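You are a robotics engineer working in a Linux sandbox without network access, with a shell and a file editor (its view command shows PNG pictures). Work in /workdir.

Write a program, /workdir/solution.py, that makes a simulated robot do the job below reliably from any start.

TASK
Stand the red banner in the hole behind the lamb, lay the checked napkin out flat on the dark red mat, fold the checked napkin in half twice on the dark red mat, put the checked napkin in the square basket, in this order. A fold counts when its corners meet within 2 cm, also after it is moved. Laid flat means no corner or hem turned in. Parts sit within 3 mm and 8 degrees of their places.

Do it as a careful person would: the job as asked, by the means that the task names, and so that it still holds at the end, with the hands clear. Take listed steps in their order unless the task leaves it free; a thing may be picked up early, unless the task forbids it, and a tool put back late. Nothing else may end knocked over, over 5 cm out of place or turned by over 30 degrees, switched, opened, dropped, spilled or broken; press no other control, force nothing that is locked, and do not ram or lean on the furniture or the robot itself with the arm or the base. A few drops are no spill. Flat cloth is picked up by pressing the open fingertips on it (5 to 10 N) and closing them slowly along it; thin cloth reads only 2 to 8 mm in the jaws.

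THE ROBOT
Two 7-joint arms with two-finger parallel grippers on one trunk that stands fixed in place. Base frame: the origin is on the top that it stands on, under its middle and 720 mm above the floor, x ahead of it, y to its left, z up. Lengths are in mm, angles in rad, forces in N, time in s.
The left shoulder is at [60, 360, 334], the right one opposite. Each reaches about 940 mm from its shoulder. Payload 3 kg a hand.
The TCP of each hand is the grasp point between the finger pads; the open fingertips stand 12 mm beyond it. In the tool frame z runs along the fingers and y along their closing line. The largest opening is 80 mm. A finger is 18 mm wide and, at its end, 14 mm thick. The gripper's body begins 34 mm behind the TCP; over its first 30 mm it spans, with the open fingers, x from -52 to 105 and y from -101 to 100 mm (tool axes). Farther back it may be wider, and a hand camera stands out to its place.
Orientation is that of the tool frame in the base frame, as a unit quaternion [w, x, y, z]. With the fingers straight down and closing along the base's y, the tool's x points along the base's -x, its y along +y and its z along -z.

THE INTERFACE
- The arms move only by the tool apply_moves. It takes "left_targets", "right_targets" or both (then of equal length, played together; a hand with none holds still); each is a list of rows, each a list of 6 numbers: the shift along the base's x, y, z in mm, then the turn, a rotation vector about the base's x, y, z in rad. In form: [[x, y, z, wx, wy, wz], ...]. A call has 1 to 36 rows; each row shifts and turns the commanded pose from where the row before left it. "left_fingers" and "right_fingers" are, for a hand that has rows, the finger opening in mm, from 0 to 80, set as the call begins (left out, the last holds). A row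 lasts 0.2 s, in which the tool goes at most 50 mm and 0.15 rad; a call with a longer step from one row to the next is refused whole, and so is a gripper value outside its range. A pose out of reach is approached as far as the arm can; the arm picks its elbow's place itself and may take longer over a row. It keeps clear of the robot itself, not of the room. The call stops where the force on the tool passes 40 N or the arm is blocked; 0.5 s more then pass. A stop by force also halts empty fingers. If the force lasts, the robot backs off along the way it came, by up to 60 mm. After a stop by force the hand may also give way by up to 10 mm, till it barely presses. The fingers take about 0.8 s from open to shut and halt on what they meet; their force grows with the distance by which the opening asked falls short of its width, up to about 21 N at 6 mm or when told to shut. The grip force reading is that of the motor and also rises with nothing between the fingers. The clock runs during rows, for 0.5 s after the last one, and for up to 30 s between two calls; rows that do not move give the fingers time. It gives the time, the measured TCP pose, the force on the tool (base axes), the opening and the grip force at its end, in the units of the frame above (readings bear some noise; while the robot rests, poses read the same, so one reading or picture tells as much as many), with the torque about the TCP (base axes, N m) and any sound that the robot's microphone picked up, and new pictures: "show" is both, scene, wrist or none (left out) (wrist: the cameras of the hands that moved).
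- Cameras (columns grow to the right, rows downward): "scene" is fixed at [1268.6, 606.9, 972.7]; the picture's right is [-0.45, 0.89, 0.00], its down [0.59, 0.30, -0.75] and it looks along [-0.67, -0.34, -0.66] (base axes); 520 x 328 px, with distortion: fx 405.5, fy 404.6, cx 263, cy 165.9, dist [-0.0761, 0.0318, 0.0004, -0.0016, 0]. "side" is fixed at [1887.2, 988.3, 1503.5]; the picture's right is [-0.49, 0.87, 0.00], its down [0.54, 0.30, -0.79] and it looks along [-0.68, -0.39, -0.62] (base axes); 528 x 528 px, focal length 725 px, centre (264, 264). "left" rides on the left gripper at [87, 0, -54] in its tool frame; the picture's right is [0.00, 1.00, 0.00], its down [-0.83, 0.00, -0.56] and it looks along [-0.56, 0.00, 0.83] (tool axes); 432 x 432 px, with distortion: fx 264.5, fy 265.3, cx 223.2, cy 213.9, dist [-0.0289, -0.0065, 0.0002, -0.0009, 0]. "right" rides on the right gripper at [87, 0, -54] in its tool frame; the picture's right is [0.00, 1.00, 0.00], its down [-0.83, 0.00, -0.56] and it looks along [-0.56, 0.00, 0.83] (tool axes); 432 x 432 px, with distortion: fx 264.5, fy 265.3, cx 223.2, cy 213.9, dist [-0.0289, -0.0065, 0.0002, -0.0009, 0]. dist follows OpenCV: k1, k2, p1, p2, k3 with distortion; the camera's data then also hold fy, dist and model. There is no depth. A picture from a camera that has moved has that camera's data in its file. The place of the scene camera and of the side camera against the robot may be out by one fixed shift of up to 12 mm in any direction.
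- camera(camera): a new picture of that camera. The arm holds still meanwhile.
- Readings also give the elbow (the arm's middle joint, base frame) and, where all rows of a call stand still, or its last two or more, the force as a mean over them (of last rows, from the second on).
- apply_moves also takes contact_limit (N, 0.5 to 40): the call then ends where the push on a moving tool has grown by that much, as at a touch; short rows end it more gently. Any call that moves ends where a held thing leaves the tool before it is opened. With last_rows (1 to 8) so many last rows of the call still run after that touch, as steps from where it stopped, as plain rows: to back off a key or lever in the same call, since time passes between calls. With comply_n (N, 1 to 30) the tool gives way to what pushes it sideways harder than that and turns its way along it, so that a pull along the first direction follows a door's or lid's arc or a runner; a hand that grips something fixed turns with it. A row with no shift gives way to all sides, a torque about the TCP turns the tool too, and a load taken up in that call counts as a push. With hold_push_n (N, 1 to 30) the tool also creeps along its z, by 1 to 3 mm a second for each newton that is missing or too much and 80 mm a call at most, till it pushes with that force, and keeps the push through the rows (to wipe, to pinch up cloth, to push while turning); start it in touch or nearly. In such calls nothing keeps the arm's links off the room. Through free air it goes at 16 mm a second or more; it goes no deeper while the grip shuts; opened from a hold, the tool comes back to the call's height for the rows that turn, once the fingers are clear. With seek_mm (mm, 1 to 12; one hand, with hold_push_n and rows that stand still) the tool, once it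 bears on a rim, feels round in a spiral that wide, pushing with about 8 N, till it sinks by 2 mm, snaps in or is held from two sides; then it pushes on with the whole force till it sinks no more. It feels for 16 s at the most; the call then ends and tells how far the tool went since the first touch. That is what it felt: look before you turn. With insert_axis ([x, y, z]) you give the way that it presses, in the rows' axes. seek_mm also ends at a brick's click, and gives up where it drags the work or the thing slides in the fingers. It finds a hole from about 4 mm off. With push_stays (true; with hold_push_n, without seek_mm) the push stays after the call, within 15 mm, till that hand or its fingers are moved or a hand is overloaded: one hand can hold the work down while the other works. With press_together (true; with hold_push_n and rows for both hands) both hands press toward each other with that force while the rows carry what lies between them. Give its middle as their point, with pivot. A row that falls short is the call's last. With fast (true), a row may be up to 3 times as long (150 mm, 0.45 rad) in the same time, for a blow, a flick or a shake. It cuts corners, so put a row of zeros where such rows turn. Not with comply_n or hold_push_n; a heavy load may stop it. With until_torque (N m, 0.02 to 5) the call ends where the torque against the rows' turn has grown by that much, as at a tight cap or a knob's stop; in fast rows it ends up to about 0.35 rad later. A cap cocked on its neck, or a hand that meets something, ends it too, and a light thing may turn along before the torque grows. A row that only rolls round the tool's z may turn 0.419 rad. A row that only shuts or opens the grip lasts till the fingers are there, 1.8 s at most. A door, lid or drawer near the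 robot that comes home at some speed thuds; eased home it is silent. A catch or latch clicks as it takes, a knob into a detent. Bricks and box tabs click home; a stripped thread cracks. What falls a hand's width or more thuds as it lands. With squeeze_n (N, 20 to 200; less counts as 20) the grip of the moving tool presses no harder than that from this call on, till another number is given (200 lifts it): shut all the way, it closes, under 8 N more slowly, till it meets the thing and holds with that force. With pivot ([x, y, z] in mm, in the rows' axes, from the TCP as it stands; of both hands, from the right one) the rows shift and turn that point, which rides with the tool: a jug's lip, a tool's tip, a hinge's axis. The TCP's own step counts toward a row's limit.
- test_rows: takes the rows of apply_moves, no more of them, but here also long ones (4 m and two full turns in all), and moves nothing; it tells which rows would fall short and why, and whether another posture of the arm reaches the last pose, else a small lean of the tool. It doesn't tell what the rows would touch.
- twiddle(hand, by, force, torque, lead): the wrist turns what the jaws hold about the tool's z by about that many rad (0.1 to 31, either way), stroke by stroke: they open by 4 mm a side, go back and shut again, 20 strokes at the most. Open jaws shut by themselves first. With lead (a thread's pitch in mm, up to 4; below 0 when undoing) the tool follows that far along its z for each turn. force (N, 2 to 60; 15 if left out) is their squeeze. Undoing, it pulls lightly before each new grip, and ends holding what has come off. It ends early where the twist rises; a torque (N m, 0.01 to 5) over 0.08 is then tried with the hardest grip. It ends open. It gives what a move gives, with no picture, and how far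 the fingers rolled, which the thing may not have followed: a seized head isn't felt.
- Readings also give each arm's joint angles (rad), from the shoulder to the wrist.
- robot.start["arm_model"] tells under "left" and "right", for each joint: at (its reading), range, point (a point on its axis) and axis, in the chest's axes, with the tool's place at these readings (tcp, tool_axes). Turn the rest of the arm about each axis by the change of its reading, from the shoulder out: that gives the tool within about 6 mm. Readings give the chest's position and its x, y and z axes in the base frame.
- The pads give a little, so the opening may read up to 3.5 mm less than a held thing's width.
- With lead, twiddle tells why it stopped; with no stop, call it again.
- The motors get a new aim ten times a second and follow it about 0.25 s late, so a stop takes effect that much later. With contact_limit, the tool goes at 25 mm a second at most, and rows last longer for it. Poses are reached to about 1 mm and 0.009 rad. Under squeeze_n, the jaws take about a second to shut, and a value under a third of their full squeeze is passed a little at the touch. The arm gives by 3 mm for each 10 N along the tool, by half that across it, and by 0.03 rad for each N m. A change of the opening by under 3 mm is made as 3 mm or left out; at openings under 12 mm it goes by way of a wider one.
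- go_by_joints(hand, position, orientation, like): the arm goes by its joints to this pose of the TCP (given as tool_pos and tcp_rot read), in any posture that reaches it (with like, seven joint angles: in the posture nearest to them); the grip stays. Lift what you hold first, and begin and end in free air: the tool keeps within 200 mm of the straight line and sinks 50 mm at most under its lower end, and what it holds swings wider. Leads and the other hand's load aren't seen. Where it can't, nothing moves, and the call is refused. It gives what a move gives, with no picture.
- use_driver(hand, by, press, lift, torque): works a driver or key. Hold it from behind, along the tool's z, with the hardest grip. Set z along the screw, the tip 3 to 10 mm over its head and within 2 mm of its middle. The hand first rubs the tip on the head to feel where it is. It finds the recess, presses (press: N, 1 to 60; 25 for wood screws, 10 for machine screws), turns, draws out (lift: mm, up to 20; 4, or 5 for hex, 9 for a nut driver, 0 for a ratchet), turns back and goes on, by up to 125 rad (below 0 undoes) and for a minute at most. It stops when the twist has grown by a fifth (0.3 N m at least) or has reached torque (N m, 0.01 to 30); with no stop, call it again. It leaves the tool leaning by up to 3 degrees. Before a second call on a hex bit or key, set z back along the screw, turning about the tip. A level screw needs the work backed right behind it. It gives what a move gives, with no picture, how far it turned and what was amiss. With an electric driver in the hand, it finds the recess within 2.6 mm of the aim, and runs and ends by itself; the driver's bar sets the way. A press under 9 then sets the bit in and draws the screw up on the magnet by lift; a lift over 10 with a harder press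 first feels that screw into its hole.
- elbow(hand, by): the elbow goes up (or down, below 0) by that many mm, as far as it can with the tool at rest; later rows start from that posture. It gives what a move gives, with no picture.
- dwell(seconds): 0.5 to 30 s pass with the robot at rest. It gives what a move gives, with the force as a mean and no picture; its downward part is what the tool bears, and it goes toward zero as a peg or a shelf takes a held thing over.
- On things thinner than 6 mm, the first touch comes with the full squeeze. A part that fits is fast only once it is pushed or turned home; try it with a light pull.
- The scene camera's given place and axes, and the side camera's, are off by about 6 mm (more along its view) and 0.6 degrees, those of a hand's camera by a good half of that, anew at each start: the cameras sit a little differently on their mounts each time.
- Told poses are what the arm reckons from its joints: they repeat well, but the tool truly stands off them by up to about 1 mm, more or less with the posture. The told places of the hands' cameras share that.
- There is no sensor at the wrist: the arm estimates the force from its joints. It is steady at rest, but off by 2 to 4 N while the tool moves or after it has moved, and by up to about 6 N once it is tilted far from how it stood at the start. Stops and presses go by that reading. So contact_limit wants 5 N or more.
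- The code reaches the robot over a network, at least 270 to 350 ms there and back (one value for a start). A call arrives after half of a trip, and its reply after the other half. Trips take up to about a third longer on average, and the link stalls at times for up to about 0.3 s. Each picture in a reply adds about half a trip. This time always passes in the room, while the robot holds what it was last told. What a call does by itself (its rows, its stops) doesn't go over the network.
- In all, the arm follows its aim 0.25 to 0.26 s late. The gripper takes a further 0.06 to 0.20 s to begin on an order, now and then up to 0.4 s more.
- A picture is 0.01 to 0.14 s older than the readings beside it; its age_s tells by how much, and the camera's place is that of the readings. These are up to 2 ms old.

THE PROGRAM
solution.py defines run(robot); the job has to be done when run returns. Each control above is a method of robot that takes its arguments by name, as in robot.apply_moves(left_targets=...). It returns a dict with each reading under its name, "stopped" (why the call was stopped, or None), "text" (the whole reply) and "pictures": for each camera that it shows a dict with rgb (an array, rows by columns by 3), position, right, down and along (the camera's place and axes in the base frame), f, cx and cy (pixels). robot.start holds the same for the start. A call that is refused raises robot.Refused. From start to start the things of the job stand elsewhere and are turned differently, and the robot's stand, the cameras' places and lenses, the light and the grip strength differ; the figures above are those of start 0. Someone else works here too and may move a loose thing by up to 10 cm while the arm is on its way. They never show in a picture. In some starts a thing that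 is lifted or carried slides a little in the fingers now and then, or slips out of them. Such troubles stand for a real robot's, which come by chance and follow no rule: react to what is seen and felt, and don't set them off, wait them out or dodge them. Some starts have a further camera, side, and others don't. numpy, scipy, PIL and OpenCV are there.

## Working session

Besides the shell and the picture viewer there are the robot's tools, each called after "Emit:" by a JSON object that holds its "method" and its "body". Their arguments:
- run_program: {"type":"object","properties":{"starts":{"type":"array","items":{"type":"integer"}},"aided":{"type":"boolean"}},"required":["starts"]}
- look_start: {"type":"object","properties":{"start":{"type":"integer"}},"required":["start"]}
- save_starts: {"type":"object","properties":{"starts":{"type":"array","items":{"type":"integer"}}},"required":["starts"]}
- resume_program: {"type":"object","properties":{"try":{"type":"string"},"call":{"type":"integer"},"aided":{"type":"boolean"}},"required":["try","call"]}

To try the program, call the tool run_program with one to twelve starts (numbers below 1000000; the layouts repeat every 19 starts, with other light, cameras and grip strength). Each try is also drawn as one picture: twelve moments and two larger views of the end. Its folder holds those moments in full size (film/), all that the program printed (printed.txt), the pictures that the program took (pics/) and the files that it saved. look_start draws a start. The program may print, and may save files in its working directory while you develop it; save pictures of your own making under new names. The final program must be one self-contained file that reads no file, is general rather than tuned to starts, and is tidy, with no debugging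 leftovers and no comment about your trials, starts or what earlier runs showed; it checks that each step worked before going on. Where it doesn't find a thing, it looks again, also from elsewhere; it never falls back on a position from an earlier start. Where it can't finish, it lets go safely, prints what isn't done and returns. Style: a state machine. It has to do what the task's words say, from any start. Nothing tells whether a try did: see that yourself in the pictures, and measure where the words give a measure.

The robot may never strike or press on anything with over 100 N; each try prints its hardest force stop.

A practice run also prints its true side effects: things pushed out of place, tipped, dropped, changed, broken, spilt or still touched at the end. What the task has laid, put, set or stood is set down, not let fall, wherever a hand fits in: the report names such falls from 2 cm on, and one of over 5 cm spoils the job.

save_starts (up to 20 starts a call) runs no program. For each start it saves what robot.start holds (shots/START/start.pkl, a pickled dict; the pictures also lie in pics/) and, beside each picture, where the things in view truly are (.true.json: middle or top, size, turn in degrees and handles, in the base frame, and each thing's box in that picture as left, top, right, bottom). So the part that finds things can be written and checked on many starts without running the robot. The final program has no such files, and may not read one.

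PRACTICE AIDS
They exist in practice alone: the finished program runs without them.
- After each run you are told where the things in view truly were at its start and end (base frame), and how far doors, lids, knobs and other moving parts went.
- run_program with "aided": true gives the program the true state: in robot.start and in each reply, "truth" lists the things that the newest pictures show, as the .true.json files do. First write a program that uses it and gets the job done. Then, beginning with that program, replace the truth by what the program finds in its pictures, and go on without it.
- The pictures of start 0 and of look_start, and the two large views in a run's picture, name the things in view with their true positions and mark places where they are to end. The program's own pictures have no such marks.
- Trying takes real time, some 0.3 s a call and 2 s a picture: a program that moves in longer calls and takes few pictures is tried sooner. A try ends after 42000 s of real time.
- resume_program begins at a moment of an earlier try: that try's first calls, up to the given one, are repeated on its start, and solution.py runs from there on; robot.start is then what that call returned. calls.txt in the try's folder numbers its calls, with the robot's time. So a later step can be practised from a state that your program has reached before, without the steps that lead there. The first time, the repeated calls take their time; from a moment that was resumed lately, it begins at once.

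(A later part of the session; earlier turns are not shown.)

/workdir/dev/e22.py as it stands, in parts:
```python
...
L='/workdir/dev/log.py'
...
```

Emit:
{"method": "run_program", "body": {"starts": [428,429,430,431,432,433,434,435,436,437,443,446], "aided": true}}

```text
start 428: the program ran to its end; ended at 456 s after 141 calls; force stops 0; side effects: none; picture: runs/223_start428/film.png
truly, at the start (base frame, mm): plaster lamb middle [241.0, 214.0, 40.0], turned 162.0 degrees; easter banner middle [447.0, 212.0, 73.0], turned -98.0 degrees; checked napkin middle [599.0, 322.0, 11.0], its own corners [[504.0, 440.0, 1.0], [507.0, 224.0, 1.0], [690.0, 192.0, 1.0], [683.0, 427.0, 1.0]], 48% lying open; dark red mat top [405.0, -152.0, 4.0], turned -91.0 degrees; square basket top [361.0, 413.0, 5.0], turned -90.0 degrees; square basket middle [361.0, 413.0, 15.0], turned -90.0 degrees; white egg middle [546.0, 742.0, 71.0], turned 0.0 degrees; dye bowl middle [290.0, 750.0, 80.0], turned 0.0 degrees; white egg middle [494.0, 794.0, 71.0], turned 0.0 degrees; banner block middle [451.0, 239.0, 12.0], turned -98.0 degrees; dark red mat middle [405.0, -152.0, 2.0], turned -91.0 degrees; boiled egg tray middle [520.0, 820.0, 50.0], turned 90.0 degrees; white egg middle [546.0, 846.0, 71.0], turned 0.0 degrees
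truly, at the end (base frame, mm): plaster lamb middle [241.0, 214.0, 40.0], turned 162.0 degrees; easter banner middle [304.0, 182.0, 71.0], turned -42.0 degrees; checked napkin middle [360.0, 405.0, 14.0], its own corners [[293.0, 344.0, 10.0], [294.0, 335.0, 14.0], [296.0, 343.0, 19.0], [296.0, 341.0, 6.0]], 24% lying open; dark red mat top [405.0, -152.0, 4.0], turned -91.0 degrees; square basket top [363.0, 413.0, 5.0], turned -90.0 degrees; small t-shirt middle [369.0, -584.0, 52.0], its own corners (two of the hem, then the upper outer ends) [[479.0, -559.0, 55.0], [476.0, -634.0, 49.0], [397.0, -651.0, 51.0], [400.0, -521.0, 52.0]], the middle of its top edge [480.0, -582.0, 51.0], 29% lying open; banner block middle [451.0, 238.0, 12.0], turned -98.0 degrees; folded t-shirt middle [376.0, -582.0, 31.0], turned -89.0 degrees; folded t-shirt middle [387.0, -589.0, 10.0], turned -91.0 degrees; square basket middle [363.0, 413.0, 15.0], turned -90.0 degrees
The job is done.
seek plan [0.48] fetc [0.74] spre Ul [1.00] fold [0.52/3,9] fold [0.28/24(-8,-8,0)(-15,-19,2)(-9,-18,3)] nip_ [0.26/13 g8] brin lay_ Ur [0.25/13 g3] [0.25/13] retu [0.24/13(-3,-3,-4)(-1,-3,9)(-9,-1,4)] t=456 real 843

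start 429: the program ran to its end; ended at 456 s after 139 calls; force stops 1, the hardest at 122 N; side effects: none; picture: runs/223_start429/film.png
truly, at the start (base frame, mm): plaster lamb middle [214.0, 226.0, 40.0], turned 154.0 degrees; easter banner middle [355.0, 222.0, 73.0], turned -94.0 degrees; checked napkin middle [599.0, 322.0, 11.0], its own corners [[504.0, 440.0, 1.0], [507.0, 224.0, 1.0], [690.0, 192.0, 1.0], [683.0, 427.0, 1.0]], 48% lying open; dark red mat top [414.0, -150.0, 4.0], turned -90.0 degrees; square basket top [361.0, 413.0, 5.0], turned -90.0 degrees; square basket middle [361.0, 413.0, 15.0], turned -90.0 degrees; white egg middle [546.0, 742.0, 71.0], turned 0.0 degrees; dark red mat middle [414.0, -150.0, 2.0], turned -90.0 degrees; dye bowl middle [290.0, 750.0, 80.0], turned 0.0 degrees; white egg middle [494.0, 794.0, 71.0], turned 0.0 degrees; banner block middle [357.0, 249.0, 12.0], turned -94.0 degrees; boiled egg tray middle [520.0, 820.0, 50.0], turned 90.0 degrees; white egg middle [546.0, 846.0, 71.0], turned 0.0 degrees
truly, at the end (base frame, mm): plaster lamb middle [214.0, 226.0, 40.0], turned 154.0 degrees; easter banner middle [276.0, 190.0, 71.0], turned -41.0 degrees; checked napkin middle [351.0, 404.0, 14.0], its own corners [[277.0, 345.0, 14.0], [282.0, 342.0, 10.0], [285.0, 344.0, 10.0], [282.0, 344.0, 6.0]], 24% lying open; dark red mat top [414.0, -150.0, 4.0], turned -90.0 degrees; square basket top [359.0, 415.0, 5.0], turned -90.0 degrees; small t-shirt middle [369.0, -584.0, 52.0], its own corners (two of the hem, then the upper outer ends) [[479.0, -559.0, 55.0], [476.0, -634.0, 49.0], [397.0, -651.0, 51.0], [400.0, -521.0, 52.0]], the middle of its top edge [480.0, -582.0,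 51.0], 29% lying open; folded t-shirt middle [376.0, -582.0, 31.0], turned -89.0 degrees; folded t-shirt middle [387.0, -589.0, 10.0], turned -91.0 degrees; banner block middle [357.0, 250.0, 12.0], turned -94.0 degrees; square basket middle [359.0, 415.0, 15.0], turned -90.0 degrees
The job is done.
seek plan Ul [0.48] fetc [0.73] spre [1.00] fold [0.52/10,10] fold [0.29/23(-6,-10,0)(-11,-21,2)(-4,-18,10)] nip_ [0.28/13 g9] brin lay_ Ur [0.25/10 g8] [0.25/10] retu [0.24/9(-1,-5,-8)(-1,-8,-4)(-3,-5,-4)] t=456 real 824

start 430: the program ran to its end; ended at 437 s after 139 calls; force stops 0; side effects: none; picture: runs/223_start430/film.png
truly, at the start (base frame, mm): plaster lamb middle [257.0, 237.0, 40.0], turned 166.0 degrees; easter banner middle [459.0, 201.0, 73.0], turned -88.0 degrees; checked napkin middle [599.0, 322.0, 11.0], its own corners [[504.0, 440.0, 1.0], [507.0, 224.0, 1.0], [690.0, 192.0, 1.0], [683.0, 427.0, 1.0]], 48% lying open; dark red mat top [417.0, -155.0, 4.0], turned -90.0 degrees; square basket top [361.0, 413.0, 5.0], turned -90.0 degrees; square basket middle [361.0, 413.0, 15.0], turned -90.0 degrees; banner block middle [457.0, 228.0, 12.0], turned -87.0 degrees; white egg middle [546.0, 742.0, 71.0], turned 0.0 degrees; dark red mat middle [417.0, -155.0, 2.0], turned -90.0 degrees; white egg middle [494.0, 794.0, 71.0], turned 0.0 degrees; dye bowl middle [290.0, 750.0, 80.0], turned 0.0 degrees
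truly, at the end (base frame, mm): plaster lamb middle [257.0, 238.0, 40.0], turned 167.0 degrees; easter banner middle [325.0, 215.0, 71.0], turned -29.0 degrees; checked napkin middle [352.0, 404.0, 17.0], its own corners [[287.0, 341.0, 9.0], [287.0, 339.0, 12.0], [290.0, 342.0, 9.0], [290.0, 344.0, 11.0]], 23% lying open; dark red mat top [417.0, -155.0, 4.0], turned -90.0 degrees; square basket top [360.0, 411.0, 5.0], turned -90.0 degrees; small t-shirt middle [369.0, -584.0, 52.0], its own corners (two of the hem, then the upper outer ends) [[479.0, -559.0, 55.0], [476.0, -634.0, 49.0], [397.0, -651.0, 51.0], [400.0, -521.0, 52.0]], the middle of its top edge [480.0, -582.0, 51.0], 29% lying open; folded t-shirt middle [376.0, -582.0, 31.0], turned -89.0 degrees; banner block middle [457.0, 229.0, 12.0], turned -87.0 degrees; folded t-shirt middle [387.0, -589.0, 10.0], turned -91.0 degrees; square basket middle [360.0, 411.0, 15.0], turned -90.0 degrees
The job is done.
seek plan [0.48] fetc [0.73] spre [1.00] fold [0.53/6,11] fold [0.28/28(-6,-13,0)(-18,-21,2)(-11,-19,3)] nip_ [0.26/10 g7] brin lay_ Ur [0.23/5 g4] [0.23/5] retu [0.23/6(3,-3,2)(1,-3,0)(-2,0,3)] t=436 real 788

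start 431: the program ran to its end; ended at 485 s after 158 calls; force stops 0; side effects: none; picture: runs/223_start431/film.png
truly, at the start (base frame, mm): plaster lamb middle [285.0, 226.0, 40.0], turned -171.0 degrees; easter banner middle [445.0, 206.0, 73.0], turned -69.0 degrees; checked napkin middle [599.0, 322.0, 11.0], its own corners [[504.0, 440.0, 1.0], [507.0, 224.0, 1.0], [690.0, 192.0, 1.0], [683.0, 427.0, 1.0]], 48% lying open; dark red mat top [447.0, -157.0, 4.0], turned -90.0 degrees; square basket top [361.0, 413.0, 5.0], turned -90.0 degrees; square basket middle [361.0, 413.0, 15.0], turned -90.0 degrees; banner block middle [435.0, 232.0, 12.0], turned -69.0 degrees; white egg middle [546.0, 742.0, 71.0], turned 0.0 degrees; dark red mat middle [447.0, -157.0, 2.0], turned -90.0 degrees; white egg middle [494.0, 794.0, 71.0], turned 0.0 degrees; dye bowl middle [290.0, 750.0, 80.0], turned 0.0 degrees
truly, at the end (base frame, mm): plaster lamb middle [285.0, 227.0, 40.0], turned -171.0 degrees; easter banner middle [355.0, 223.0, 71.0], turned -20.0 degrees; checked napkin middle [357.0, 400.0, 18.0], its own corners [[286.0, 338.0, 6.0], [297.0, 330.0, 27.0], [292.0, 336.0, 9.0], [296.0, 338.0, 9.0]], 23% lying open; dark red mat top [447.0, -157.0, 4.0], turned -90.0 degrees; square basket top [363.0, 413.0, 5.0], turned -90.0 degrees; small t-shirt middle [369.0, -584.0, 52.0], its own corners (two of the hem, then the upper outer ends) [[479.0, -559.0, 55.0], [476.0, -634.0, 49.0], [397.0, -651.0, 51.0], [400.0, -521.0, 52.0]], the middle of its top edge [480.0, -582.0, 51.0], 29% lying open; folded t-shirt middle [376.0, -582.0, 31.0], turned -89.0 degrees; banner block middle [435.0, 231.0, 12.0], turned -69.0 degrees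; folded t-shirt middle [387.0, -589.0, 10.0], turned -91.0 degrees; square basket middle [363.0, 413.0, 15.0], turned -90.0 degrees; dark red mat middle [447.0, -157.0, 2.0], turned -90.0 degrees
The job is done.
seek plan [0.48] fetc [0.75] spre Ur [0.99] fold [0.53/9,13] fold [0.28/25(-8,-15,0)(-13,-16,0)(-5,-21,14)] nip_ [0.27/24 g15] nip_ [0.26/23 g8] brin lay_ [0.22/24 g13] nip_ [0.22/26 g12] [0.22/26] retu [0.23/25(0,-10,3)(-2,-6,3)(-8,-11,21)] t=485 real 874

start 432: the program ran to its end; ended at 480 s after 151 calls; force stops 0; side effects: none; picture: runs/223_start432/film.png
truly, at the start (base frame, mm): plaster lamb middle [251.0, 217.0, 40.0], turned -159.0 degrees; easter banner middle [406.0, 202.0, 73.0], turned -100.0 degrees; checked napkin middle [599.0, 322.0, 11.0], its own corners [[504.0, 440.0, 1.0], [507.0, 224.0, 1.0], [690.0, 192.0, 1.0], [683.0, 427.0, 1.0]], 48% lying open; dark red mat top [420.0, -154.0, 4.0], turned -91.0 degrees; square basket top [361.0, 413.0, 5.0], turned -90.0 degrees; dark red mat middle [420.0, -154.0, 2.0], turned -91.0 degrees; square basket middle [361.0, 413.0, 15.0], turned -90.0 degrees; banner block middle [411.0, 229.0, 12.0], turned -100.0 degrees
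truly, at the end (base frame, mm): plaster lamb middle [251.0, 217.0, 40.0], turned -159.0 degrees; easter banner middle [315.0, 216.0, 71.0], turned -39.0 degrees; checked napkin middle [350.0, 403.0, 14.0], its own corners [[284.0, 344.0, 13.0], [278.0, 334.0, 19.0], [286.0, 332.0, 7.0], [295.0, 341.0, 6.0]], 24% lying open; dark red mat top [420.0, -154.0, 4.0], turned -91.0 degrees; square basket top [360.0, 411.0, 5.0], turned -90.0 degrees; small t-shirt middle [369.0, -584.0, 52.0], its own corners (two of the hem, then the upper outer ends) [[479.0, -559.0, 55.0], [476.0, -634.0, 49.0], [397.0, -651.0, 51.0], [400.0, -521.0, 52.0]], the middle of its top edge [480.0, -582.0, 51.0], 29% lying open; folded t-shirt middle [376.0, -582.0, 31.0], turned -89.0 degrees; banner block middle [409.0, 229.0, 12.0], turned -99.0 degrees; folded t-shirt middle [387.0, -589.0, 10.0], turned -91.0 degrees; square basket middle [360.0, 411.0, 15.0], turned -90.0 degrees
The job is done.
seek plan [0.48] fetc [0.75] spre [0.99] stro [0.99] fold [0.52/7,11] fold [0.27/21(-8,-17,0)(-17,-13,0)(-12,-15,3)] nip_ [0.26/20 g14] nip_ [0.27/20 g14] brin lay_ Ur [0.24/23 g5] [0.24/23] retu [0.24/23(-3,-11,-7)(-12,-2,-6)(-10,6,6)] t=480 real 860

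start 433: the program ran to its end; ended at 466 s after 143 calls; force stops 0; side effects: none; picture: runs/223_start433/film.png
truly, at the start (base frame, mm): plaster lamb middle [286.0, 211.0, 40.0], turned -159.0 degrees; easter banner middle [460.0, 209.0, 73.0], turned -105.0 degrees; checked napkin middle [599.0, 322.0, 11.0], its own corners [[504.0, 440.0, 1.0], [507.0, 224.0, 1.0], [690.0, 192.0, 1.0], [683.0, 427.0, 1.0]], 48% lying open; dark red mat top [432.0, -155.0, 4.0], turned -90.0 degrees; square basket top [361.0, 413.0, 5.0], turned -90.0 degrees; square basket middle [361.0, 413.0, 15.0], turned -90.0 degrees; white egg middle [546.0, 742.0, 71.0], turned 0.0 degrees; dark red mat middle [432.0, -155.0, 2.0], turned -90.0 degrees; white egg middle [494.0, 794.0, 71.0], turned 0.0 degrees; dye bowl middle [290.0, 750.0, 80.0], turned 0.0 degrees; banner block middle [467.0, 235.0, 12.0], turned -105.0 degrees; boiled egg tray middle [520.0, 820.0, 50.0], turned 90.0 degrees; white egg middle [546.0, 846.0, 71.0], turned 0.0 degrees
truly, at the end (base frame, mm): plaster lamb middle [285.0, 211.0, 40.0], turned -159.0 degrees; easter banner middle [352.0, 219.0, 71.0], turned -20.0 degrees; checked napkin middle [350.0, 405.0, 15.0], its own corners [[291.0, 328.0, 6.0], [289.0, 333.0, 10.0], [292.0, 336.0, 11.0], [288.0, 336.0, 11.0]], 24% lying open; dark red mat top [432.0, -155.0, 4.0], turned -90.0 degrees; square basket top [360.0, 412.0, 5.0], turned -89.0 degrees; small t-shirt middle [369.0, -584.0, 52.0], its own corners (two of the hem, then the upper outer ends) [[479.0, -559.0, 55.0], [476.0, -634.0, 49.0], [397.0, -651.0, 51.0], [400.0, -521.0, 52.0]], the middle of its top edge [480.0, -582.0, 51.0], 29% lying open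; banner block middle [468.0, 234.0, 12.0], turned -106.0 degrees; folded t-shirt middle [376.0, -582.0, 31.0], turned -89.0 degrees; folded t-shirt middle [387.0, -589.0, 10.0], turned -91.0 degrees; square basket middle [360.0, 412.0, 15.0], turned -89.0 degrees
The job is done.
seek plan [0.48] fetc [0.78] spre Ul [1.00] fold [0.52/6,8] fold [0.29/28(-8,-8,0)(-18,-22,1)(-11,-18,2)] nip_ [0.28/8 g7] brin lay_ Ur [0.24/11 g8] [0.24/11] retu [0.24/10(8,3,5)(8,-1,5)(5,2,4)] t=466 real 842

start 434: the program ran to its end; ended at 441 s after 141 calls; force stops 0; side effects: none; picture: runs/223_start434/film.png
truly, at the start (base frame, mm): plaster lamb middle [229.0, 228.0, 40.0], turned -163.0 degrees; easter banner middle [341.0, 224.0, 73.0], turned -95.0 degrees; checked napkin middle [599.0, 322.0, 11.0], its own corners [[504.0, 440.0, 1.0], [507.0, 224.0, 1.0], [690.0, 192.0, 1.0], [683.0, 427.0, 1.0]], 48% lying open; dark red mat top [404.0, -149.0, 4.0], turned -91.0 degrees; square basket top [361.0, 413.0, 5.0], turned -90.0 degrees; dark red mat middle [404.0, -149.0, 2.0], turned -91.0 degrees; square basket middle [361.0, 413.0, 15.0], turned -90.0 degrees; white egg middle [546.0, 742.0, 71.0], turned 0.0 degrees; banner block middle [343.0, 251.0, 12.0], turned -95.0 degrees; white egg middle [494.0, 794.0, 71.0], turned 0.0 degrees; dye bowl middle [290.0, 750.0, 80.0], turned 0.0 degrees
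truly, at the end (base frame, mm): plaster lamb middle [229.0, 228.0, 40.0], turned -163.0 degrees; easter banner middle [293.0, 225.0, 71.0], turned -35.0 degrees; checked napkin middle [354.0, 407.0, 15.0], its own corners [[286.0, 346.0, 11.0], [289.0, 336.0, 11.0], [297.0, 338.0, 11.0], [296.0, 339.0, 8.0]], 23% lying open; dark red mat top [404.0, -149.0, 4.0], turned -91.0 degrees; square basket top [362.0, 409.0, 5.0], turned -90.0 degrees; small t-shirt middle [369.0, -584.0, 52.0], its own corners (two of the hem, then the upper outer ends) [[479.0, -559.0, 55.0], [476.0, -634.0, 49.0], [397.0, -651.0, 51.0], [400.0, -521.0, 52.0]], the middle of its top edge [480.0, -582.0, 51.0], 29% lying open; folded t-shirt middle [376.0, -582.0, 31.0], turned -89.0 degrees; folded t-shirt middle [387.0, -589.0, 10.0], turned -91.0 degrees; banner block middle [342.0, 251.0, 12.0], turned -94.0 degrees; square basket middle [362.0, 409.0, 15.0], turned -90.0 degrees
The job is done.
seek plan Ul [0.48] fetc [0.75] spre [1.00] fold [0.53/10,13] fold [0.26/25(-8,-12,0)(-14,-18,2)(-9,-21,11)] nip_ [0.25/16 g8] brin lay_ Ur [0.24/13 g5] [0.24/13] retu [0.23/14(-7,-10,-3)(-8,-11,0)(-10,-3,0)] t=441 real 796

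start 435: the program ran to its end; ended at 481 s after 157 calls; force stops 0; side effects: none; picture: runs/223_start435/film.png
truly, at the start (base frame, mm): plaster lamb middle [267.0, 217.0, 40.0], turned -179.0 degrees; easter banner middle [392.0, 206.0, 73.0], turned -73.0 degrees; checked napkin middle [599.0, 322.0, 11.0], its own corners [[504.0, 440.0, 1.0], [507.0, 224.0, 1.0], [690.0, 192.0, 1.0], [683.0, 427.0, 1.0]], 48% lying open; dark red mat top [424.0, -152.0, 4.0], turned -92.0 degrees; square basket top [361.0, 413.0, 5.0], turned -90.0 degrees; square basket middle [361.0, 413.0, 15.0], turned -90.0 degrees; white egg middle [546.0, 742.0, 71.0], turned 0.0 degrees; dark red mat middle [424.0, -152.0, 2.0], turned -92.0 degrees; banner block middle [383.0, 232.0, 12.0], turned -73.0 degrees; white egg middle [494.0, 794.0, 71.0], turned 0.0 degrees; dye bowl middle [290.0, 750.0, 80.0], turned 0.0 degrees; boiled egg tray middle [520.0, 820.0, 50.0], turned 90.0 degrees; white egg middle [546.0, 846.0, 71.0], turned 0.0 degrees
truly, at the end (base frame, mm): plaster lamb middle [267.0, 217.0, 40.0], turned -179.0 degrees; easter banner middle [336.0, 203.0, 71.0], turned -29.0 degrees; checked napkin middle [348.0, 399.0, 12.0], its own corners [[288.0, 323.0, 10.0], [298.0, 317.0, 9.0], [289.0, 327.0, 14.0], [288.0, 324.0, 12.0]], 26% lying open; dark red mat top [424.0, -152.0, 4.0], turned -92.0 degrees; square basket top [361.0, 410.0, 5.0], turned -90.0 degrees; small t-shirt middle [369.0, -584.0, 52.0], its own corners (two of the hem, then the upper outer ends) [[479.0, -559.0, 55.0], [476.0, -634.0, 49.0], [397.0, -651.0, 51.0], [400.0, -521.0, 52.0]], the middle of its top edge [480.0, -582.0, 51.0], 29% lying open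; folded t-shirt middle [376.0, -582.0, 31.0], turned -89.0 degrees; folded t-shirt middle [387.0, -589.0, 10.0], turned -91.0 degrees; banner block middle [384.0, 232.0, 12.0], turned -73.0 degrees; square basket middle [361.0, 410.0, 15.0], turned -90.0 degrees
return_basket: stopped in row 12 (left hand): the held thing left the tool
The job is done.
seek plan [0.48] fetc [0.74] spre [0.99] fold [0.52/11,25] fold [0.28/30(-7,-10,0)(-16,-21,2)(-6,-23,19)] nip_ [0.27/15 g9] brin lay_ Ur [0.25/37 g31] nip_ [0.24/15 g12] [0.24/15] retu [0.26/14(2,-1,2)(5,-1,4)(-3,-11,-2)] retu [0.26/14(1,0,2)(4,-1,4)(-6,-10,-1)] t=481 real 850

start 436: the program ran to its end; ended at 449 s after 139 calls; force stops 0; side effects: none; picture: runs/223_start436/film.png
truly, at the start (base frame, mm): plaster lamb middle [271.0, 226.0, 40.0], turned 153.0 degrees; easter banner middle [408.0, 218.0, 73.0], turned -81.0 degrees; checked napkin middle [599.0, 322.0, 11.0], its own corners [[504.0, 440.0, 1.0], [507.0, 224.0, 1.0], [690.0, 192.0, 1.0], [683.0, 427.0, 1.0]], 48% lying open; dark red mat top [406.0, -148.0, 4.0], turned -91.0 degrees; square basket top [361.0, 413.0, 5.0], turned -90.0 degrees; dark red mat middle [406.0, -148.0, 2.0], turned -91.0 degrees; banner block middle [404.0, 245.0, 12.0], turned -81.0 degrees; square basket middle [361.0, 413.0, 15.0], turned -90.0 degrees; white egg middle [546.0, 742.0, 71.0], turned 0.0 degrees; white egg middle [494.0, 794.0, 71.0], turned 0.0 degrees; dye bowl middle [290.0, 750.0, 80.0], turned 0.0 degrees
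truly, at the end (base frame, mm): plaster lamb middle [271.0, 226.0, 40.0], turned 153.0 degrees; easter banner middle [333.0, 191.0, 71.0], turned -31.0 degrees; checked napkin middle [346.0, 408.0, 14.0], its own corners [[281.0, 343.0, 10.0], [287.0, 334.0, 13.0], [292.0, 338.0, 7.0], [285.0, 338.0, 7.0]], 25% lying open; dark red mat top [406.0, -148.0, 4.0], turned -91.0 degrees; square basket top [360.0, 410.0, 5.0], turned -90.0 degrees; small t-shirt middle [369.0, -584.0, 52.0], its own corners (two of the hem, then the upper outer ends) [[479.0, -559.0, 55.0], [476.0, -634.0, 49.0], [397.0, -651.0, 51.0], [400.0, -521.0, 52.0]], the middle of its top edge [480.0, -582.0, 51.0], 29% lying open; folded t-shirt middle [376.0, -582.0, 31.0], turned -89.0 degrees; banner block middle [405.0, 244.0, 12.0], turned -81.0 degrees; folded t-shirt middle [387.0, -589.0, 10.0], turned -91.0 degrees; square basket middle [360.0, 410.0, 15.0], turned -90.0 degrees
The job is done.
seek plan [0.48] fetc [0.74] spre [1.00] fold [0.52/6,10] fold [0.28/26(-11,-8,0)(-16,-21,0)(-11,-19,7)] nip_ [0.26/14 g10] brin lay_ Ur [0.25/12 g5] [0.25/12] retu [0.25/12(-5,-4,-3)(-5,-11,-3)(-9,-6,3)] t=449 real 819

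start 437: the program ran to its end; ended at 459 s after 140 calls; force stops 0; side effects: none; picture: runs/223_start437/film.png
truly, at the start (base frame, mm): plaster lamb middle [226.0, 230.0, 40.0], turned 152.0 degrees; easter banner middle [435.0, 214.0, 73.0], turned -84.0 degrees; checked napkin middle [599.0, 322.0, 11.0], its own corners [[504.0, 440.0, 1.0], [507.0, 224.0, 1.0], [690.0, 192.0, 1.0], [683.0, 427.0, 1.0]], 48% lying open; dark red mat top [447.0, -151.0, 4.0], turned -90.0 degrees; square basket top [361.0, 413.0, 5.0], turned -90.0 degrees; dark red mat middle [447.0, -151.0, 2.0], turned -90.0 degrees; square basket middle [361.0, 413.0, 15.0], turned -90.0 degrees; banner block middle [432.0, 241.0, 12.0], turned -84.0 degrees; white egg middle [546.0, 742.0, 71.0], turned 0.0 degrees; white egg middle [494.0, 794.0, 71.0], turned 0.0 degrees
truly, at the end (base frame, mm): plaster lamb middle [226.0, 230.0, 40.0], turned 152.0 degrees; easter banner middle [288.0, 194.0, 71.0], turned -34.0 degrees; checked napkin middle [353.0, 411.0, 15.0], its own corners [[291.0, 346.0, 12.0], [299.0, 348.0, 11.0], [296.0, 345.0, 17.0], [291.0, 348.0, 14.0]], 25% lying open; dark red mat top [447.0, -151.0, 4.0], turned -90.0 degrees; square basket top [362.0, 413.0, 5.0], turned -90.0 degrees; small t-shirt middle [369.0, -584.0, 52.0], its own corners (two of the hem, then the upper outer ends) [[479.0, -559.0, 55.0], [476.0, -634.0, 49.0], [397.0, -651.0, 51.0], [400.0, -521.0, 52.0]], the middle of its top edge [480.0, -582.0, 51.0], 29% lying open; folded t-shirt middle [376.0, -582.0, 31.0], turned -89.0 degrees; banner block middle [432.0, 241.0, 12.0], turned -84.0 degrees; folded t-shirt middle [387.0, -589.0, 10.0], turned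 -91.0 degrees; square basket middle [362.0, 413.0, 15.0], turned -90.0 degrees; dark red mat middle [447.0, -151.0, 2.0], turned -90.0 degrees
The job is done.
seek plan [0.48] fetc [0.75] spre [0.99] stro [1.00] fold [0.52/10,12] fold [0.28/26(-8,-11,0)(-16,-19,2)(-10,-20,13)] nip_ [0.27/13 g6] brin lay_ Ur [0.25/10 g3] [0.25/10] retu [0.25/9(2,0,2)(-1,-5,5)(2,-8,-1)] t=459 real 816

start 443: the program ran to its end; ended at 463 s after 145 calls; force stops 0; side effects: none; picture: runs/223_start443/film.png
truly, at the start (base frame, mm): plaster lamb middle [268.0, 437.0, 40.0], turned 177.0 degrees; easter banner middle [476.0, 413.0, 73.0], turned -57.0 degrees; checked napkin middle [599.0, 522.0, 11.0], its own corners [[504.0, 640.0, 1.0], [507.0, 424.0, 1.0], [690.0, 392.0, 1.0], [683.0, 627.0, 1.0]], 48% lying open; dark red mat top [394.0, 46.0, 4.0], turned -91.0 degrees; square basket top [361.0, 613.0, 5.0], turned -90.0 degrees; dark red mat middle [394.0, 46.0, 2.0], turned -91.0 degrees; dye bowl middle [290.0, 950.0, 80.0], turned 0.0 degrees; square basket middle [361.0, 613.0, 15.0], turned -90.0 degrees
truly, at the end (base frame, mm): plaster lamb middle [268.0, 437.0, 40.0], turned 177.0 degrees; easter banner middle [340.0, 441.0, 71.0], turned 14.0 degrees; checked napkin middle [359.0, 605.0, 11.0], its own corners [[286.0, 541.0, 14.0], [291.0, 540.0, 14.0], [293.0, 540.0, 11.0], [294.0, 543.0, 11.0]], 25% lying open; dark red mat top [394.0, 46.0, 4.0], turned -91.0 degrees; square basket top [364.0, 613.0, 5.0], turned -90.0 degrees; small t-shirt middle [369.0, -385.0, 52.0], its own corners (two of the hem, then the upper outer ends) [[479.0, -363.0, 55.0], [476.0, -435.0, 49.0], [397.0, -451.0, 51.0], [400.0, -322.0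, 52.0]], the middle of its top edge [481.0, -384.0, 48.0], 28% lying open; folded t-shirt middle [376.0, -382.0, 31.0], turned -89.0 degrees; folded t-shirt middle [387.0, -389.0, 10.0], turned -91.0 degrees; banner block middle [462.0, 436.0, 12.0], turned -57.0 degrees; dark red mat middle [394.0, 46.0, 2.0], turned -91.0 degrees
The job is done.
seek plan Ul [0.48] fetc [0.77] spre [1.00] fold [0.52/3,8] fold Ul [0.27/19(-8,-13,0)(-12,-15,0)(-8,-11,3)] nip_ [0.26/9 g6] brin lay_ Ur [0.25/9 g6] [0.25/9] retu [0.25/9(2,-8,-3)(-1,-7,-3)(-1,-5,0)] t=463 real 964

start 446: the program ran to its end; ended at 454 s after 143 calls; force stops 0; side effects: none; picture: runs/223_start446/film.png
truly, at the start (base frame, mm): plaster lamb middle [278.0, 445.0, 40.0], turned 171.0 degrees; easter banner middle [438.0, 410.0, 73.0], turned -93.0 degrees; checked napkin middle [599.0, 522.0, 11.0], its own corners [[504.0, 640.0, 1.0], [507.0, 424.0, 1.0], [690.0, 392.0, 1.0], [683.0, 627.0, 1.0]], 48% lying open; dark red mat top [394.0, 48.0, 4.0], turned -92.0 degrees; square basket top [361.0, 613.0, 5.0], turned -90.0 degrees; dye bowl middle [290.0, 950.0, 80.0], turned 0.0 degrees; dark red mat middle [394.0, 48.0, 2.0], turned -92.0 degrees; square basket middle [361.0, 613.0, 15.0], turned -90.0 degrees
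truly, at the end (base frame, mm): plaster lamb middle [277.0, 444.0, 40.0], turned 170.0 degrees; easter banner middle [347.0, 448.0, 71.0], turned 22.0 degrees; checked napkin middle [348.0, 607.0, 12.0], its own corners [[276.0, 550.0, 11.0], [284.0, 536.0, 9.0], [286.0, 543.0, 7.0], [281.0, 542.0, 6.0]], 25% lying open; dark red mat top [394.0, 48.0, 4.0], turned -92.0 degrees; square basket top [361.0, 613.0, 5.0], turned -90.0 degrees; small t-shirt middle [369.0, -385.0, 52.0], its own corners (two of the hem, then the upper outer ends) [[479.0, -361.0, 55.0], [476.0, -435.0, 49.0], [397.0, -451.0, 51.0], [400.0, -322.0, 52.0]], the middle of its top edge [480.0, -383.0, 49.0], 29% lying open; folded t-shirt middle [376.0, -382.0, 31.0], turned -89.0 degrees; folded t-shirt middle [387.0, -389.0, 10.0], turned -91.0 degrees; banner block middle [440.0, 437.0, 12.0], turned -94.0 degrees; dark red mat middle [394.0, 48.0, 2.0], turned -92.0 degrees
The job is done.
seek plan Ul [0.48] fetc [0.78] spre [1.00] fold [0.52/5,9] fold Ul [0.28/25(-9,-8,0)(-16,-20,0)(-11,-17,1)] nip_ [0.27/12 g9] brin lay_ Ur [0.25/12 g8] Ul [0.25/12] retu [0.25/16(-8,-5,-5)(-7,-10,-4)(-14,-8,-2)] t=454 real 908
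```

```bash
cd /workdir && grep -n -B12 -A8 -i "force\|stopped" runs/223_start429/log.txt | cut -c1-330 | grep -v "touch" | head -80
```

```text
15-== seek_banner after call 6
16-  #7 t23 l [340.4, 251.9, 217.4] F[0, 0, 0] w80.0 j0.4 
17-  #8 t27 l [353.7, 271.0, 216.9] F[-1, 1, -1] w80.0 j0.3 
18-== take_banner after call 8
19-  #9 t30 l [355.7, 238.0, 178.8] F[0, 2, 1] w44.2 j0.5 
20-  #10 t32 l [356.7, 241.1, 120.6] F[-1, 1, 0] w44.2 j0.5 
21-  #11 t34 l [356.7, 241.1, 120.7] F[-1, 1, 0] w7.7 j0.5 
22-  #12 t36 l [356.4, 237.7, 180.7] F[-2, 1, 0] w8.0 j0.4 
23-== plant_banner after call 12
24-  #13 t39 l [254.1, 204.2, 177.6] F[0, 2, 0] w8.0 j0.5 
25-      easter banner [271.0, 190.0, 131.0] -40.0 0 [63.0, 200.0]
26-  #14 t41 l [255.6, 206.1, 143.0] F[-1, 0, 0] w8.0 j0.5 
27:  #15 t48 l [256.0, 205.2, 119.0] F[0, 1, 0] w8.0 j0.6 stopped in row 30 (left hand): the force on the tool changed by as much as was asked; the commanded pose now lies on the row's line, as far along as the tool got
28-  #16 t49 l [255.4, 206.3, 120.9] F[0, 0, -1] w8.0 j0.6 
29-  #17 t50 l [255.5, 206.3, 120.8] F[0, 0, -1] w44.2 j0.6 
30-  #18 t52 l [255.4, 205.7, 180.9] F[1, 1, 0] w44.2 j0.5 
31-== check_banner after call 18
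32-  #19 t54 l [235.2, 211.3, 215.5] F[0, 0, 1] w80.0 j0.4 
33-      easter banner [276.0, 190.0, 71.0] -41.0 4 [1.0, 141.0]
34-  #20 t58 l [253.1, 224.9, 216.1] F[1, 2, -1] w80.0 j0.8 
35-== inspect_napkin after call 20
--
68-  #47 t152 l [607.5, 98.7, 17.4] F[-2, 1, 4] w53.1 j0.3 | r [608.4, -177.3, 17.4] F[-1, 1, 2] w53.1 j-0.0 
69-  #48 t153 l [615.0, 99.2, 17.4] F[-1, 0, 2] w65.9 j0.3 | r [616.0, -177.5, 17.4] F[-1, 0, 3] w66.2 j-0.0 
70-  #49 t156 l [615.2, 99.3, 200.4] F[-1, 2, 1] w65.9 j0.5 | r [615.9, -177.3, 200.4] F[1, 0, 0] w66.2 j-0.0 
71-== inspect_napkin after call 49
72-  #50 t160 r [520.8, -480.7, 300.7] F[1, -2, -2] w66.2 j-0.3 
73-  #51 t164 l [530.5, -37.9, 304.1] F[-1, -1, 0] w80.0 j0.4 
74-      nap 627,114,5 331,101,10 338,-198,5 631,-186,5 top11 open1.00 d01,23,03,12,02,13=[296, 293, 300, 299, 425, 415]
75-   seen share 0.957 box [303. 310.] sides [(298, 8, 92), (299, 11, 81), (300, 8, 80), (293, 6, 88)] corners [[632.0, -185.0], [626.0, 114.0], [328.0, 100.0], [340.0, -200.0]]
76-== fold_once after call 51
77-  #52 t167 l [339.2, -49.7, 199.0] F[0, 1, 0] w44.2 j0.5 
78-  #53 t174 r [611.9, -38.0, 201.3] F[-1, -1, 0] w44.2 j0.1 
79-  #54 t176 l [339.8, -49.7, 49.6] F[1, 0, 0] w44.2 j0.3 | r [611.8, -38.4, 51.7] F[2, -1, 0] w44.2 j0.1 
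80:  #55 t180 l [339.8, -50.4, 17.9] F[-1, 1, 2] w44.2 j0.2 | r [612.1, -37.4, 17.8] F[1, 1, 0] w44.2 j0.1 stopped in row 12 (left hand): the force on the tool passed its limit at 122 N (the readings are from after the stop); the commanded pose is now the measured one
81-  #56 t183 l [339.7, -50.4, 17.9] F[0, 0, 1] w1.9 j0.2 | r [611.9, -37.4, 17.9] F[2, 1, 1] w1.9 j0.1 
82-  #57 t185 l [339.3, -50.1, 33.1] F[0, 1, -1] w1.9 j0.2 | r [611.9, -37.9, 33.9] F[1, -2, -2] w1.9 j0.1 
83-  #58 t187 l [339.0, -50.1, 169.8] F[0, 1, -1] w1.9 j0.5 | r [611.2, -37.6, 169.6] F[2, -2, -2] w1.9 j0.1 
84-  #59 t191 l [327.7, 105.7, 169.5] F[1, 1, -1] w1.9 j0.3 | r [601.5, 105.2, 169.7] F[0, -2, 0] w1.9 j0.1 
85-  #60 t196 l [328.0, -119.2, 22.1] F[0, 3, 0] w1.9 j0.3 | r [601.1, -119.3, 21.7] F[2, -1, 0] w1.9 j0.1 
86-  #61 t198 l [327.7, -124.1, 22.1] F[0, 2, 0] w15.0 j0.3 | r [601.3, -124.5, 21.4] F[2, -1, -1] w15.0 j0.1 
87-  #62 t199 l [328.2, -128.6, 22.0] F[0, 2, 0] w27.8 j0.3 | r [601.3, -129.0, 21.3] F[3, -2, -2] w28.2 j0.1 
88-  #63 t202 l [327.9, -128.4, 199.7] F[0, 2, 0] w27.8 j0.5 | r [601.4, -130.1, 199.2] F[1, -2, 0] w28.2 j0.1 
```

```bash
cd /workdir && cat > dev/fs.py <<'EOF'
import glob,re,sys,collections
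tot=collections.Counter()
for d in sorted(glob.glob('/workdir/runs/*_start*')):
    n=int(d.split('/')[-1][:3])
    if not int(sys.argv[1])<=n<=int(sys.argv[2]): continue
    try: L=open(d+'/log.txt').read().split('\n')
    except: continue
    st=''; k=0
    for l in L:
        if l.startswith('=='): st=l.split()[1]; k=0; tot[st]+=1
        if l.startswith('  #'):
            k+=1
            if 'stopped' in l and 'left the tool' not in l and st not in ('plant_banner','bring_basket','return_basket'):
                print(d.split('/')[-1],st,k,l.strip()[:250])
print(tot)
EOF
python3 dev/fs.py 160 223
```

```text
167_start274 smooth_napkin 5 #54 t174 l [637.9, 89.6, 17.7] F[-1, -2, 5] w30.4 j0.3 | r [639.8, -184.4, 17.9] F[-1, -1, 1] w30.0 j-0.1 stopped in row 2 (left hand): the force on the tool passed its limit at 136 N (the readings are from after the stop); the commanded pose is now 
168_start272  8 #8 t233 l [349.3, 114.6, 18.5] F[0, -1, 3] w0.0 j0.1 stopped in row 21 (left hand): the force on the tool passed its limit at 67 N (the readings are from after the stop); the commanded pose is now the measured one
171_start292 take_open_edge 15 #112 t358 l [514.9, 24.4, 23.4] F[-1, 2, 3] w2.6 j-0.2 | r [610.7, -75.1, 23.7] F[1, 0, 3] w1.8 j-0.3 stopped in row 19 (left hand): the force on the tool passed its limit at 40 N (the readings are from after the stop); the commanded pose is now the 
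171_start294 take_open_edge 15 #135 t439 l [519.7, 56.5, 24.1] F[0, 1, 1] w3.1 j-0.1 | r [606.9, -34.3, 25.1] F[0, 1, 1] w1.7 j-0.2 stopped in row 18 (left hand): the force on the tool passed its limit at 40 N (the readings are from after the stop); the commanded pose is now the m
173_start298 take_open_edge 19 #129 t413 l [512.7, 26.4, 23.7] F[-1, -1, -1] w2.3 j-0.2 stopped in row 2 (left hand): the force on the tool passed its limit at 40 N (the readings are from after the stop); the commanded pose is now the measured one
173_start300 take_open_edge 15 #113 t359 l [511.3, 28.6, 23.9] F[-1, 1, 1] w2.3 j-0.2 | r [604.9, -60.1, 26.0] F[-1, 2, -1] w2.0 j-0.3 stopped in row 19 (left hand): the force on the tool passed its limit at 40 N (the readings are from after the stop); the commanded pose is now th
173_start302 take_open_edge 15 #121 t410 l [514.2, 22.1, 24.1] F[0, -2, 2] w2.5 j-0.2 | r [603.9, -64.2, 25.9] F[0, 2, 4] w2.0 j-0.3 stopped in row 18 (left hand): the force on the tool passed its limit at 40 N (the readings are from after the stop); the commanded pose is now the 
173_start304 take_open_edge 19 #125 t412 l [510.7, 30.8, 26.5] F[0, -1, 4] w2.3 j-0.2 stopped in row 2 (left hand): the force on the tool passed its limit at 40 N (the readings are from after the stop); the commanded pose is now the measured one
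176_start332 nip_corners 4 #86 t273 l [362.4, -95.1, 17.4] F[-1, -2, 2] w2.3 j0.3 stopped in row 1 (left hand): the force on the tool passed its limit at 42 N (the readings are from after the stop); the commanded pose is now the measured one
176_start334 take_open_edge 48 #156 t482 l [511.2, 18.8, 23.2] F[0, 1, 2] w3.1 j-0.5 stopped in row 1 (left hand): the force on the tool passed its limit at 40 N (the readings are from after the stop); the commanded pose is now the measured one
176_start336 take_open_edge 58 #156 t486 l [506.2, 16.3, 22.7] F[1, -1, 1] w2.2 j-0.6 stopped in row 1 (left hand): the force on the tool passed its limit at 40 N (the readings are from after the stop); the commanded pose is now the measured one
176_start337 take_open_edge 46 #145 t449 l [518.3, 21.2, 22.4] F[0, 1, 1] w58.0 j-0.5 stopped in row 9 (left hand): the force on the tool passed its limit at 40 N (the readings are from after the stop); the commanded pose is now the measured one
176_start337 take_open_edge 56 #155 t472 l [502.7, 21.5, 22.6] F[1, 1, 2] w2.6 j-0.6 stopped in row 3 (left hand): the force on the tool passed its limit at 40 N (the readings are from after the stop); the commanded pose is now the measured one
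176_start339 take_open_edge 29 #160 t475 l [516.5, 14.7, 22.3] F[0, 2, 2] w33.9 j-0.1 stopped in row 1 (left hand): the force on the tool passed its limit at 40 N (the readings are from after the stop); the commanded pose is now the measured one
176_start339 take_open_edge 38 #169 t494 l [510.7, 15.1, 45.6] F[0, 2, 3] w41.6 j-0.1 stopped in row 3 (left hand): the force on the tool passed its limit at 40 N (the readings are from after the stop); the commanded pose is now the measured one
178_start352 take_open_edge 93 #192 t572 l [496.6, 23.1, 45.0] F[1, 1, -2] w14.6 j-0.8 stopped in row 3 (left hand): the force on the tool passed its limit at 40 N (the readings are from after the stop); the commanded pose is now the measured one
178_start353 take_open_edge 38 #160 t496 l [504.2, 20.5, 21.9] F[1, 1, 0] w22.7 j-0.5 stopped in row 1 (left hand): the force on the tool passed its limit at 40 N (the readings are from after the stop); the commanded pose is now the measured one
178_start356 take_open_edge 78 #176 t538 l [503.6, 14.1, 45.0] F[-2, 1, 4] w33.2 j-0.7 stopped in row 4 (left hand): the force on the tool passed its limit at 46 N (the readings are from after the stop); the commanded pose is now the measured one
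178_start356 take_open_edge 85 #183 t554 l [508.9, 13.0, 45.2] F[-1, -2, 4] w43.2 j-0.8 stopped in row 4 (left hand): the force on the tool passed its limit at 46 N (the readings are from after the stop); the commanded pose is now the measured one
178_start356 take_open_edge 92 #190 t570 l [503.1, 15.7, 45.7] F[-2, -1, 5] w34.0 j-0.8 stopped in row 4 (left hand): the force on the tool passed its limit at 48 N (the readings are from after the stop); the commanded pose is now the measured one
178_start356 take_open_edge 99 #197 t586 l [502.2, 17.4, 45.6] F[-2, 0, 5] w33.6 j-0.8 stopped in row 4 (left hand): the force on the tool passed its limit at 47 N (the readings are from after the stop); the commanded pose is now the measured one
178_start358 nip_corners 9 #248 t726 l [484.6, 33.1, 46.8] F[1, 0, 2] w24.1 j0.1 stopped in row 3 (left hand): the force on the tool passed its limit at 40 N (the readings are from after the stop); the commanded pose is now the measured one
178_start358 nip_corners 9 #263 t758 l [485.3, 32.5, 45.9] F[1, -1, 1] w21.8 j0.1 stopped in row 3 (left hand): the force on the tool passed its limit at 40 N (the readings are from after the stop); the commanded pose is now the measured one
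178_start359 take_open_edge 68 #175 t523 l [467.5, 37.9, 46.2] F[0, 0, 1] w0.0 j-0.7 stopped in row 13 (left hand): the force on the tool passed its limit at 44 N (the readings are from after the stop); the commanded pose is now the measured one
178_start359 take_open_edge 92 #199 t580 l [457.3, 35.2, 46.2] F[0, 1, 1] w0.0 j-0.8 stopped in row 13 (left hand): the force on the tool passed its limit at 46 N (the readings are from after the stop); the commanded pose is now the measured one
178_start360 take_open_edge 9 #117 t374 r [449.8, -223.0, 18.2] F[-1, -2, 2] w55.9 j0.3 stopped in row 9 (right hand): the force on the tool passed its limit at 40 N (the readings are from after the stop); the commanded pose is now the measured one
181_start386 fold_once 5 #54 t183 l [327.8, -31.2, 18.9] F[0, -2, 1] w2.1 j-0.1 | r [599.0, -28.8, 18.4] F[0, 0, 0] w2.4 j0.0 stopped in row 6 (left hand): the force on the tool passed its limit at 52 N (the readings are from after the stop); the commanded pose is now the me
181_start386 take_open_edge 3 #107 t362 l [419.2, -48.8, 17.1] F[0, 0, 0] w49.5 j0.3 stopped in row 9 (left hand): the force on the tool passed its limit at 40 N (the readings are from after the stop); the commanded pose is now the measured one
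181_start389 spread_napkin 4 #36 t122 l [516.7, 250.3, 18.2] F[0, 0, 1] w47.0 j0.2 | r [562.7, -16.8, 18.3] F[-1, -1, 1] w47.0 j0.0 stopped in row 12 (left hand): the force on the tool passed its limit at 70 N (the readings are from after the stop); the commanded pose is now the
218_start418 take_open_edge 9 #111 t352 r [449.2, -223.3, 17.9] F[-2, -1, 0] w55.8 j0.3 stopped in row 9 (right hand): the force on the tool passed its limit at 40 N (the readings are from after the stop); the commanded pose is now the measured one
223_start429 fold_once 4 #55 t180 l [339.8, -50.4, 17.9] F[-1, 1, 2] w44.2 j0.2 | r [612.1, -37.4, 17.8] F[1, 1, 0] w44.2 j0.1 stopped in row 12 (left hand): the force on the tool passed its limit at 122 N (the readings are from after the stop); the commanded pose is now the
Counter({'inspect_napkin': 911, 'inspect_basket': 519, 'check_corners': 317, 'check_basket': 233, 'nip_corners': 229, 'bring_basket': 179, 'spread_napkin': 170, 'fetch_napkin': 169, 'survey': 167, 'take_banner': 167, 'plant_banner': 167, 'check_banner': 167, 'fold_once': 166, 'fold_again': 166, 'take_open_edge': 160, 'lay_in_basket': 152, 'seek_hole': 149, 'seek_banner': 149, 'return_basket': 126, 'smooth_napkin': 45, 'draw_into_basket': 20, 'find_banner': 18, 'stroke_corners': 12, 'stroke_corner': 8, 'shake_out_napkin': 6})
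```

```bash
cd /workdir && grep -n "halving_grips\|lay_doubled(ridge, place" dev/*.py | cut -c1-200 | head -30; cat > dev/c2.py <<'EOF'
import glob,re,sys,numpy as np
R=[]
for d in sorted(glob.glob('/workdir/runs/*_start*')):
    n=int(d.split('/')[-1][:3])
    if not int(sys.argv[1])<=n<=int(sys.argv[2]): continue
    try: L=open(d+'/log.txt').read()
    except: continue
    i=L.find('== fold_once')
    if i<0 or '== survey' not in L: continue
    a=re.findall(r'nap (\S+) (\S+) (\S+) (\S+) top(\d+) open',L[:i])
    q=re.findall(r'nap Q(\d+)',L)
    if a and q and '== return_basket' in L: R.append([eval(x)[2] for x in a[-1][:4]]+[int(q[-1])])
R=np.array(R); print(len(R))
for k in range(4): print('c%d'%k,np.bincount(np.clip(R[:,k],0,20))[4:])
for z in ((0,6),(7,8),(9,11),(12,40)):
    m=(R[:,1]>=z[0])&(R[:,1]<=z[1]); print(z,m.sum(),sorted(R[m,4].tolist()))
EOF
python3 dev/c2.py 160 223; cat dev/x74.py
```

```text
dev/e20.py:2:sub(D,"""        self.lay_doubled(ridge, place + (135, 0), 180)
dev/e20.py:3:        self.napkin, self.trailing = (place - (25, 0), 220), 45""","""        self.lay_doubled(ridge, place - (100, 0), 0)
dev/e22.py:43:        self.lay_doubled(ridge, place - (100, 0), 0)
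dev/e29.py:7:        self.lay_doubled(ridge, place + (0, 145), -90)
dev/e31.py:6:sub(D,"""self.lay_doubled(ridge, place + (0, 145), -90)
dev/e31.py:7:        self.napkin, self.trailing = (place, 410), 90""","""self.lay_doubled(ridge, place - (0, 140), 90, -180)
dev/e35.py:31:    def halving_grips(self):
dev/e35.py:42:sub(D,"""        ridge = self.pinch_ridge([self.napkin.side(facing).middle_grip(12) for facing in (0, 180)], 43)""","""        ridge = self.pinch_ridge(self.napkin.halving_grips(), PAR('
dev/e48.py:12:        self.lay_doubled(ridge, place + 160 * heading(RUNWAY), RUNWAY + 180)
118
c0 [  0 118]
c1 [ 0 69 11  1  0  2  3  3  4  6  5  5  4  3  0  0  2]
c2 [ 0 96  3  4  2  4  1  2  1  3  2]
c3 [  0 118]
(0, 6) 80 [5, 7, 7, 8, 8, 9, 9, 9, 9, 9, 10, 10, 10, 11, 11, 11, 11, 11, 11, 11, 11, 11, 11, 12, 12, 12, 12, 12, 12, 12, 12, 13, 13, 13, 13, 13, 14, 14, 14, 14, 14, 14, 15, 15, 15, 15, 15, 15, 15, 16, 16, 16, 16, 17, 17, 17, 17, 17, 17, 18, 18, 18, 18, 19, 19, 19, 20, 20, 20, 21, 21, 22, 22, 22, 23, 23, 24, 27, 27, 29]
(7, 8) 1 [12]
(9, 11) 8 [9, 10, 11, 12, 13, 17, 17, 30]
(12, 40) 29 [8, 8, 9, 10, 13, 13, 14, 14, 14, 14, 14, 15, 15, 16, 17, 17, 18, 18, 19, 20, 21, 23, 24, 25, 27, 31, 31, 37, 70]

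def exp(job):
    self = job; job.napkin = (np.array([600, job.mat.centre[1] + 470]), 350); job.locate_napkin()
    arms, napkin = self.arms, self.napkin
    corner = napkin.corner_toward(heading(-45))
    place = corner.point + 38 * corner.ahead + 20 * corner.behind
    self.pinch({LEFT: (place, tool(nearest_turn(bearing(corner.ahead) - 90, -30, 180)))}, 50, CLOTH)
    arms.rise([LEFT], 50, step=10)
    y = self.mat.centre[1]
    arms.follow({LEFT: [((x, y + a, z), None if t is None else tool(t)) for x, a, z, t in PAR('path', [(670, 260, 100, None), (520, 20, 75, -30)]) + [(370, -90, 45, -50), (380, -83, 22, None)]]}, step=PAR('v', 25))
    arms.set_fingers([LEFT], 30)
    job.napkin = (np.array([480, job.mat.centre[1] + 50]), 450); job.locate_napkin(); print(_nap())
    hem = self.napkin.best_hem(0); print('flaw', hem.flaw(), hem.facing)
    ridge = self.pinch_ridge(hem.corner_grips(), 47)
    ridge.turn, facing = (-90, 0)
    place = self.work_place()
    ridge.lead(place, facing, PAR('lift', [(-30, 200)]) + [(-170, 310), (-170, 310)], step=25, picture=True)
    a = PAR('a', [(-170,274),(-135,263),(-100,243),(-65,210),(45,80)])
    descent = *a, (108, 36), (98, 25), (100, 20), (100, 16), (112, 16)
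    ridge.lead(place, facing, descent, step=[20] * (len(a) + 1) + [4, 2, 0.8, 4])
    arms.move_jaws({h: at(38 * heading(facing), 0) for h in BOTH}, 66)
    arms.rise(BOTH, TRAVEL_Z, step=25); self.rest_right_arm()
    self.napkin = (place, 425); n = self.locate_napkin(); print(_nap().split(' d01')[0], n.is_flat())
```

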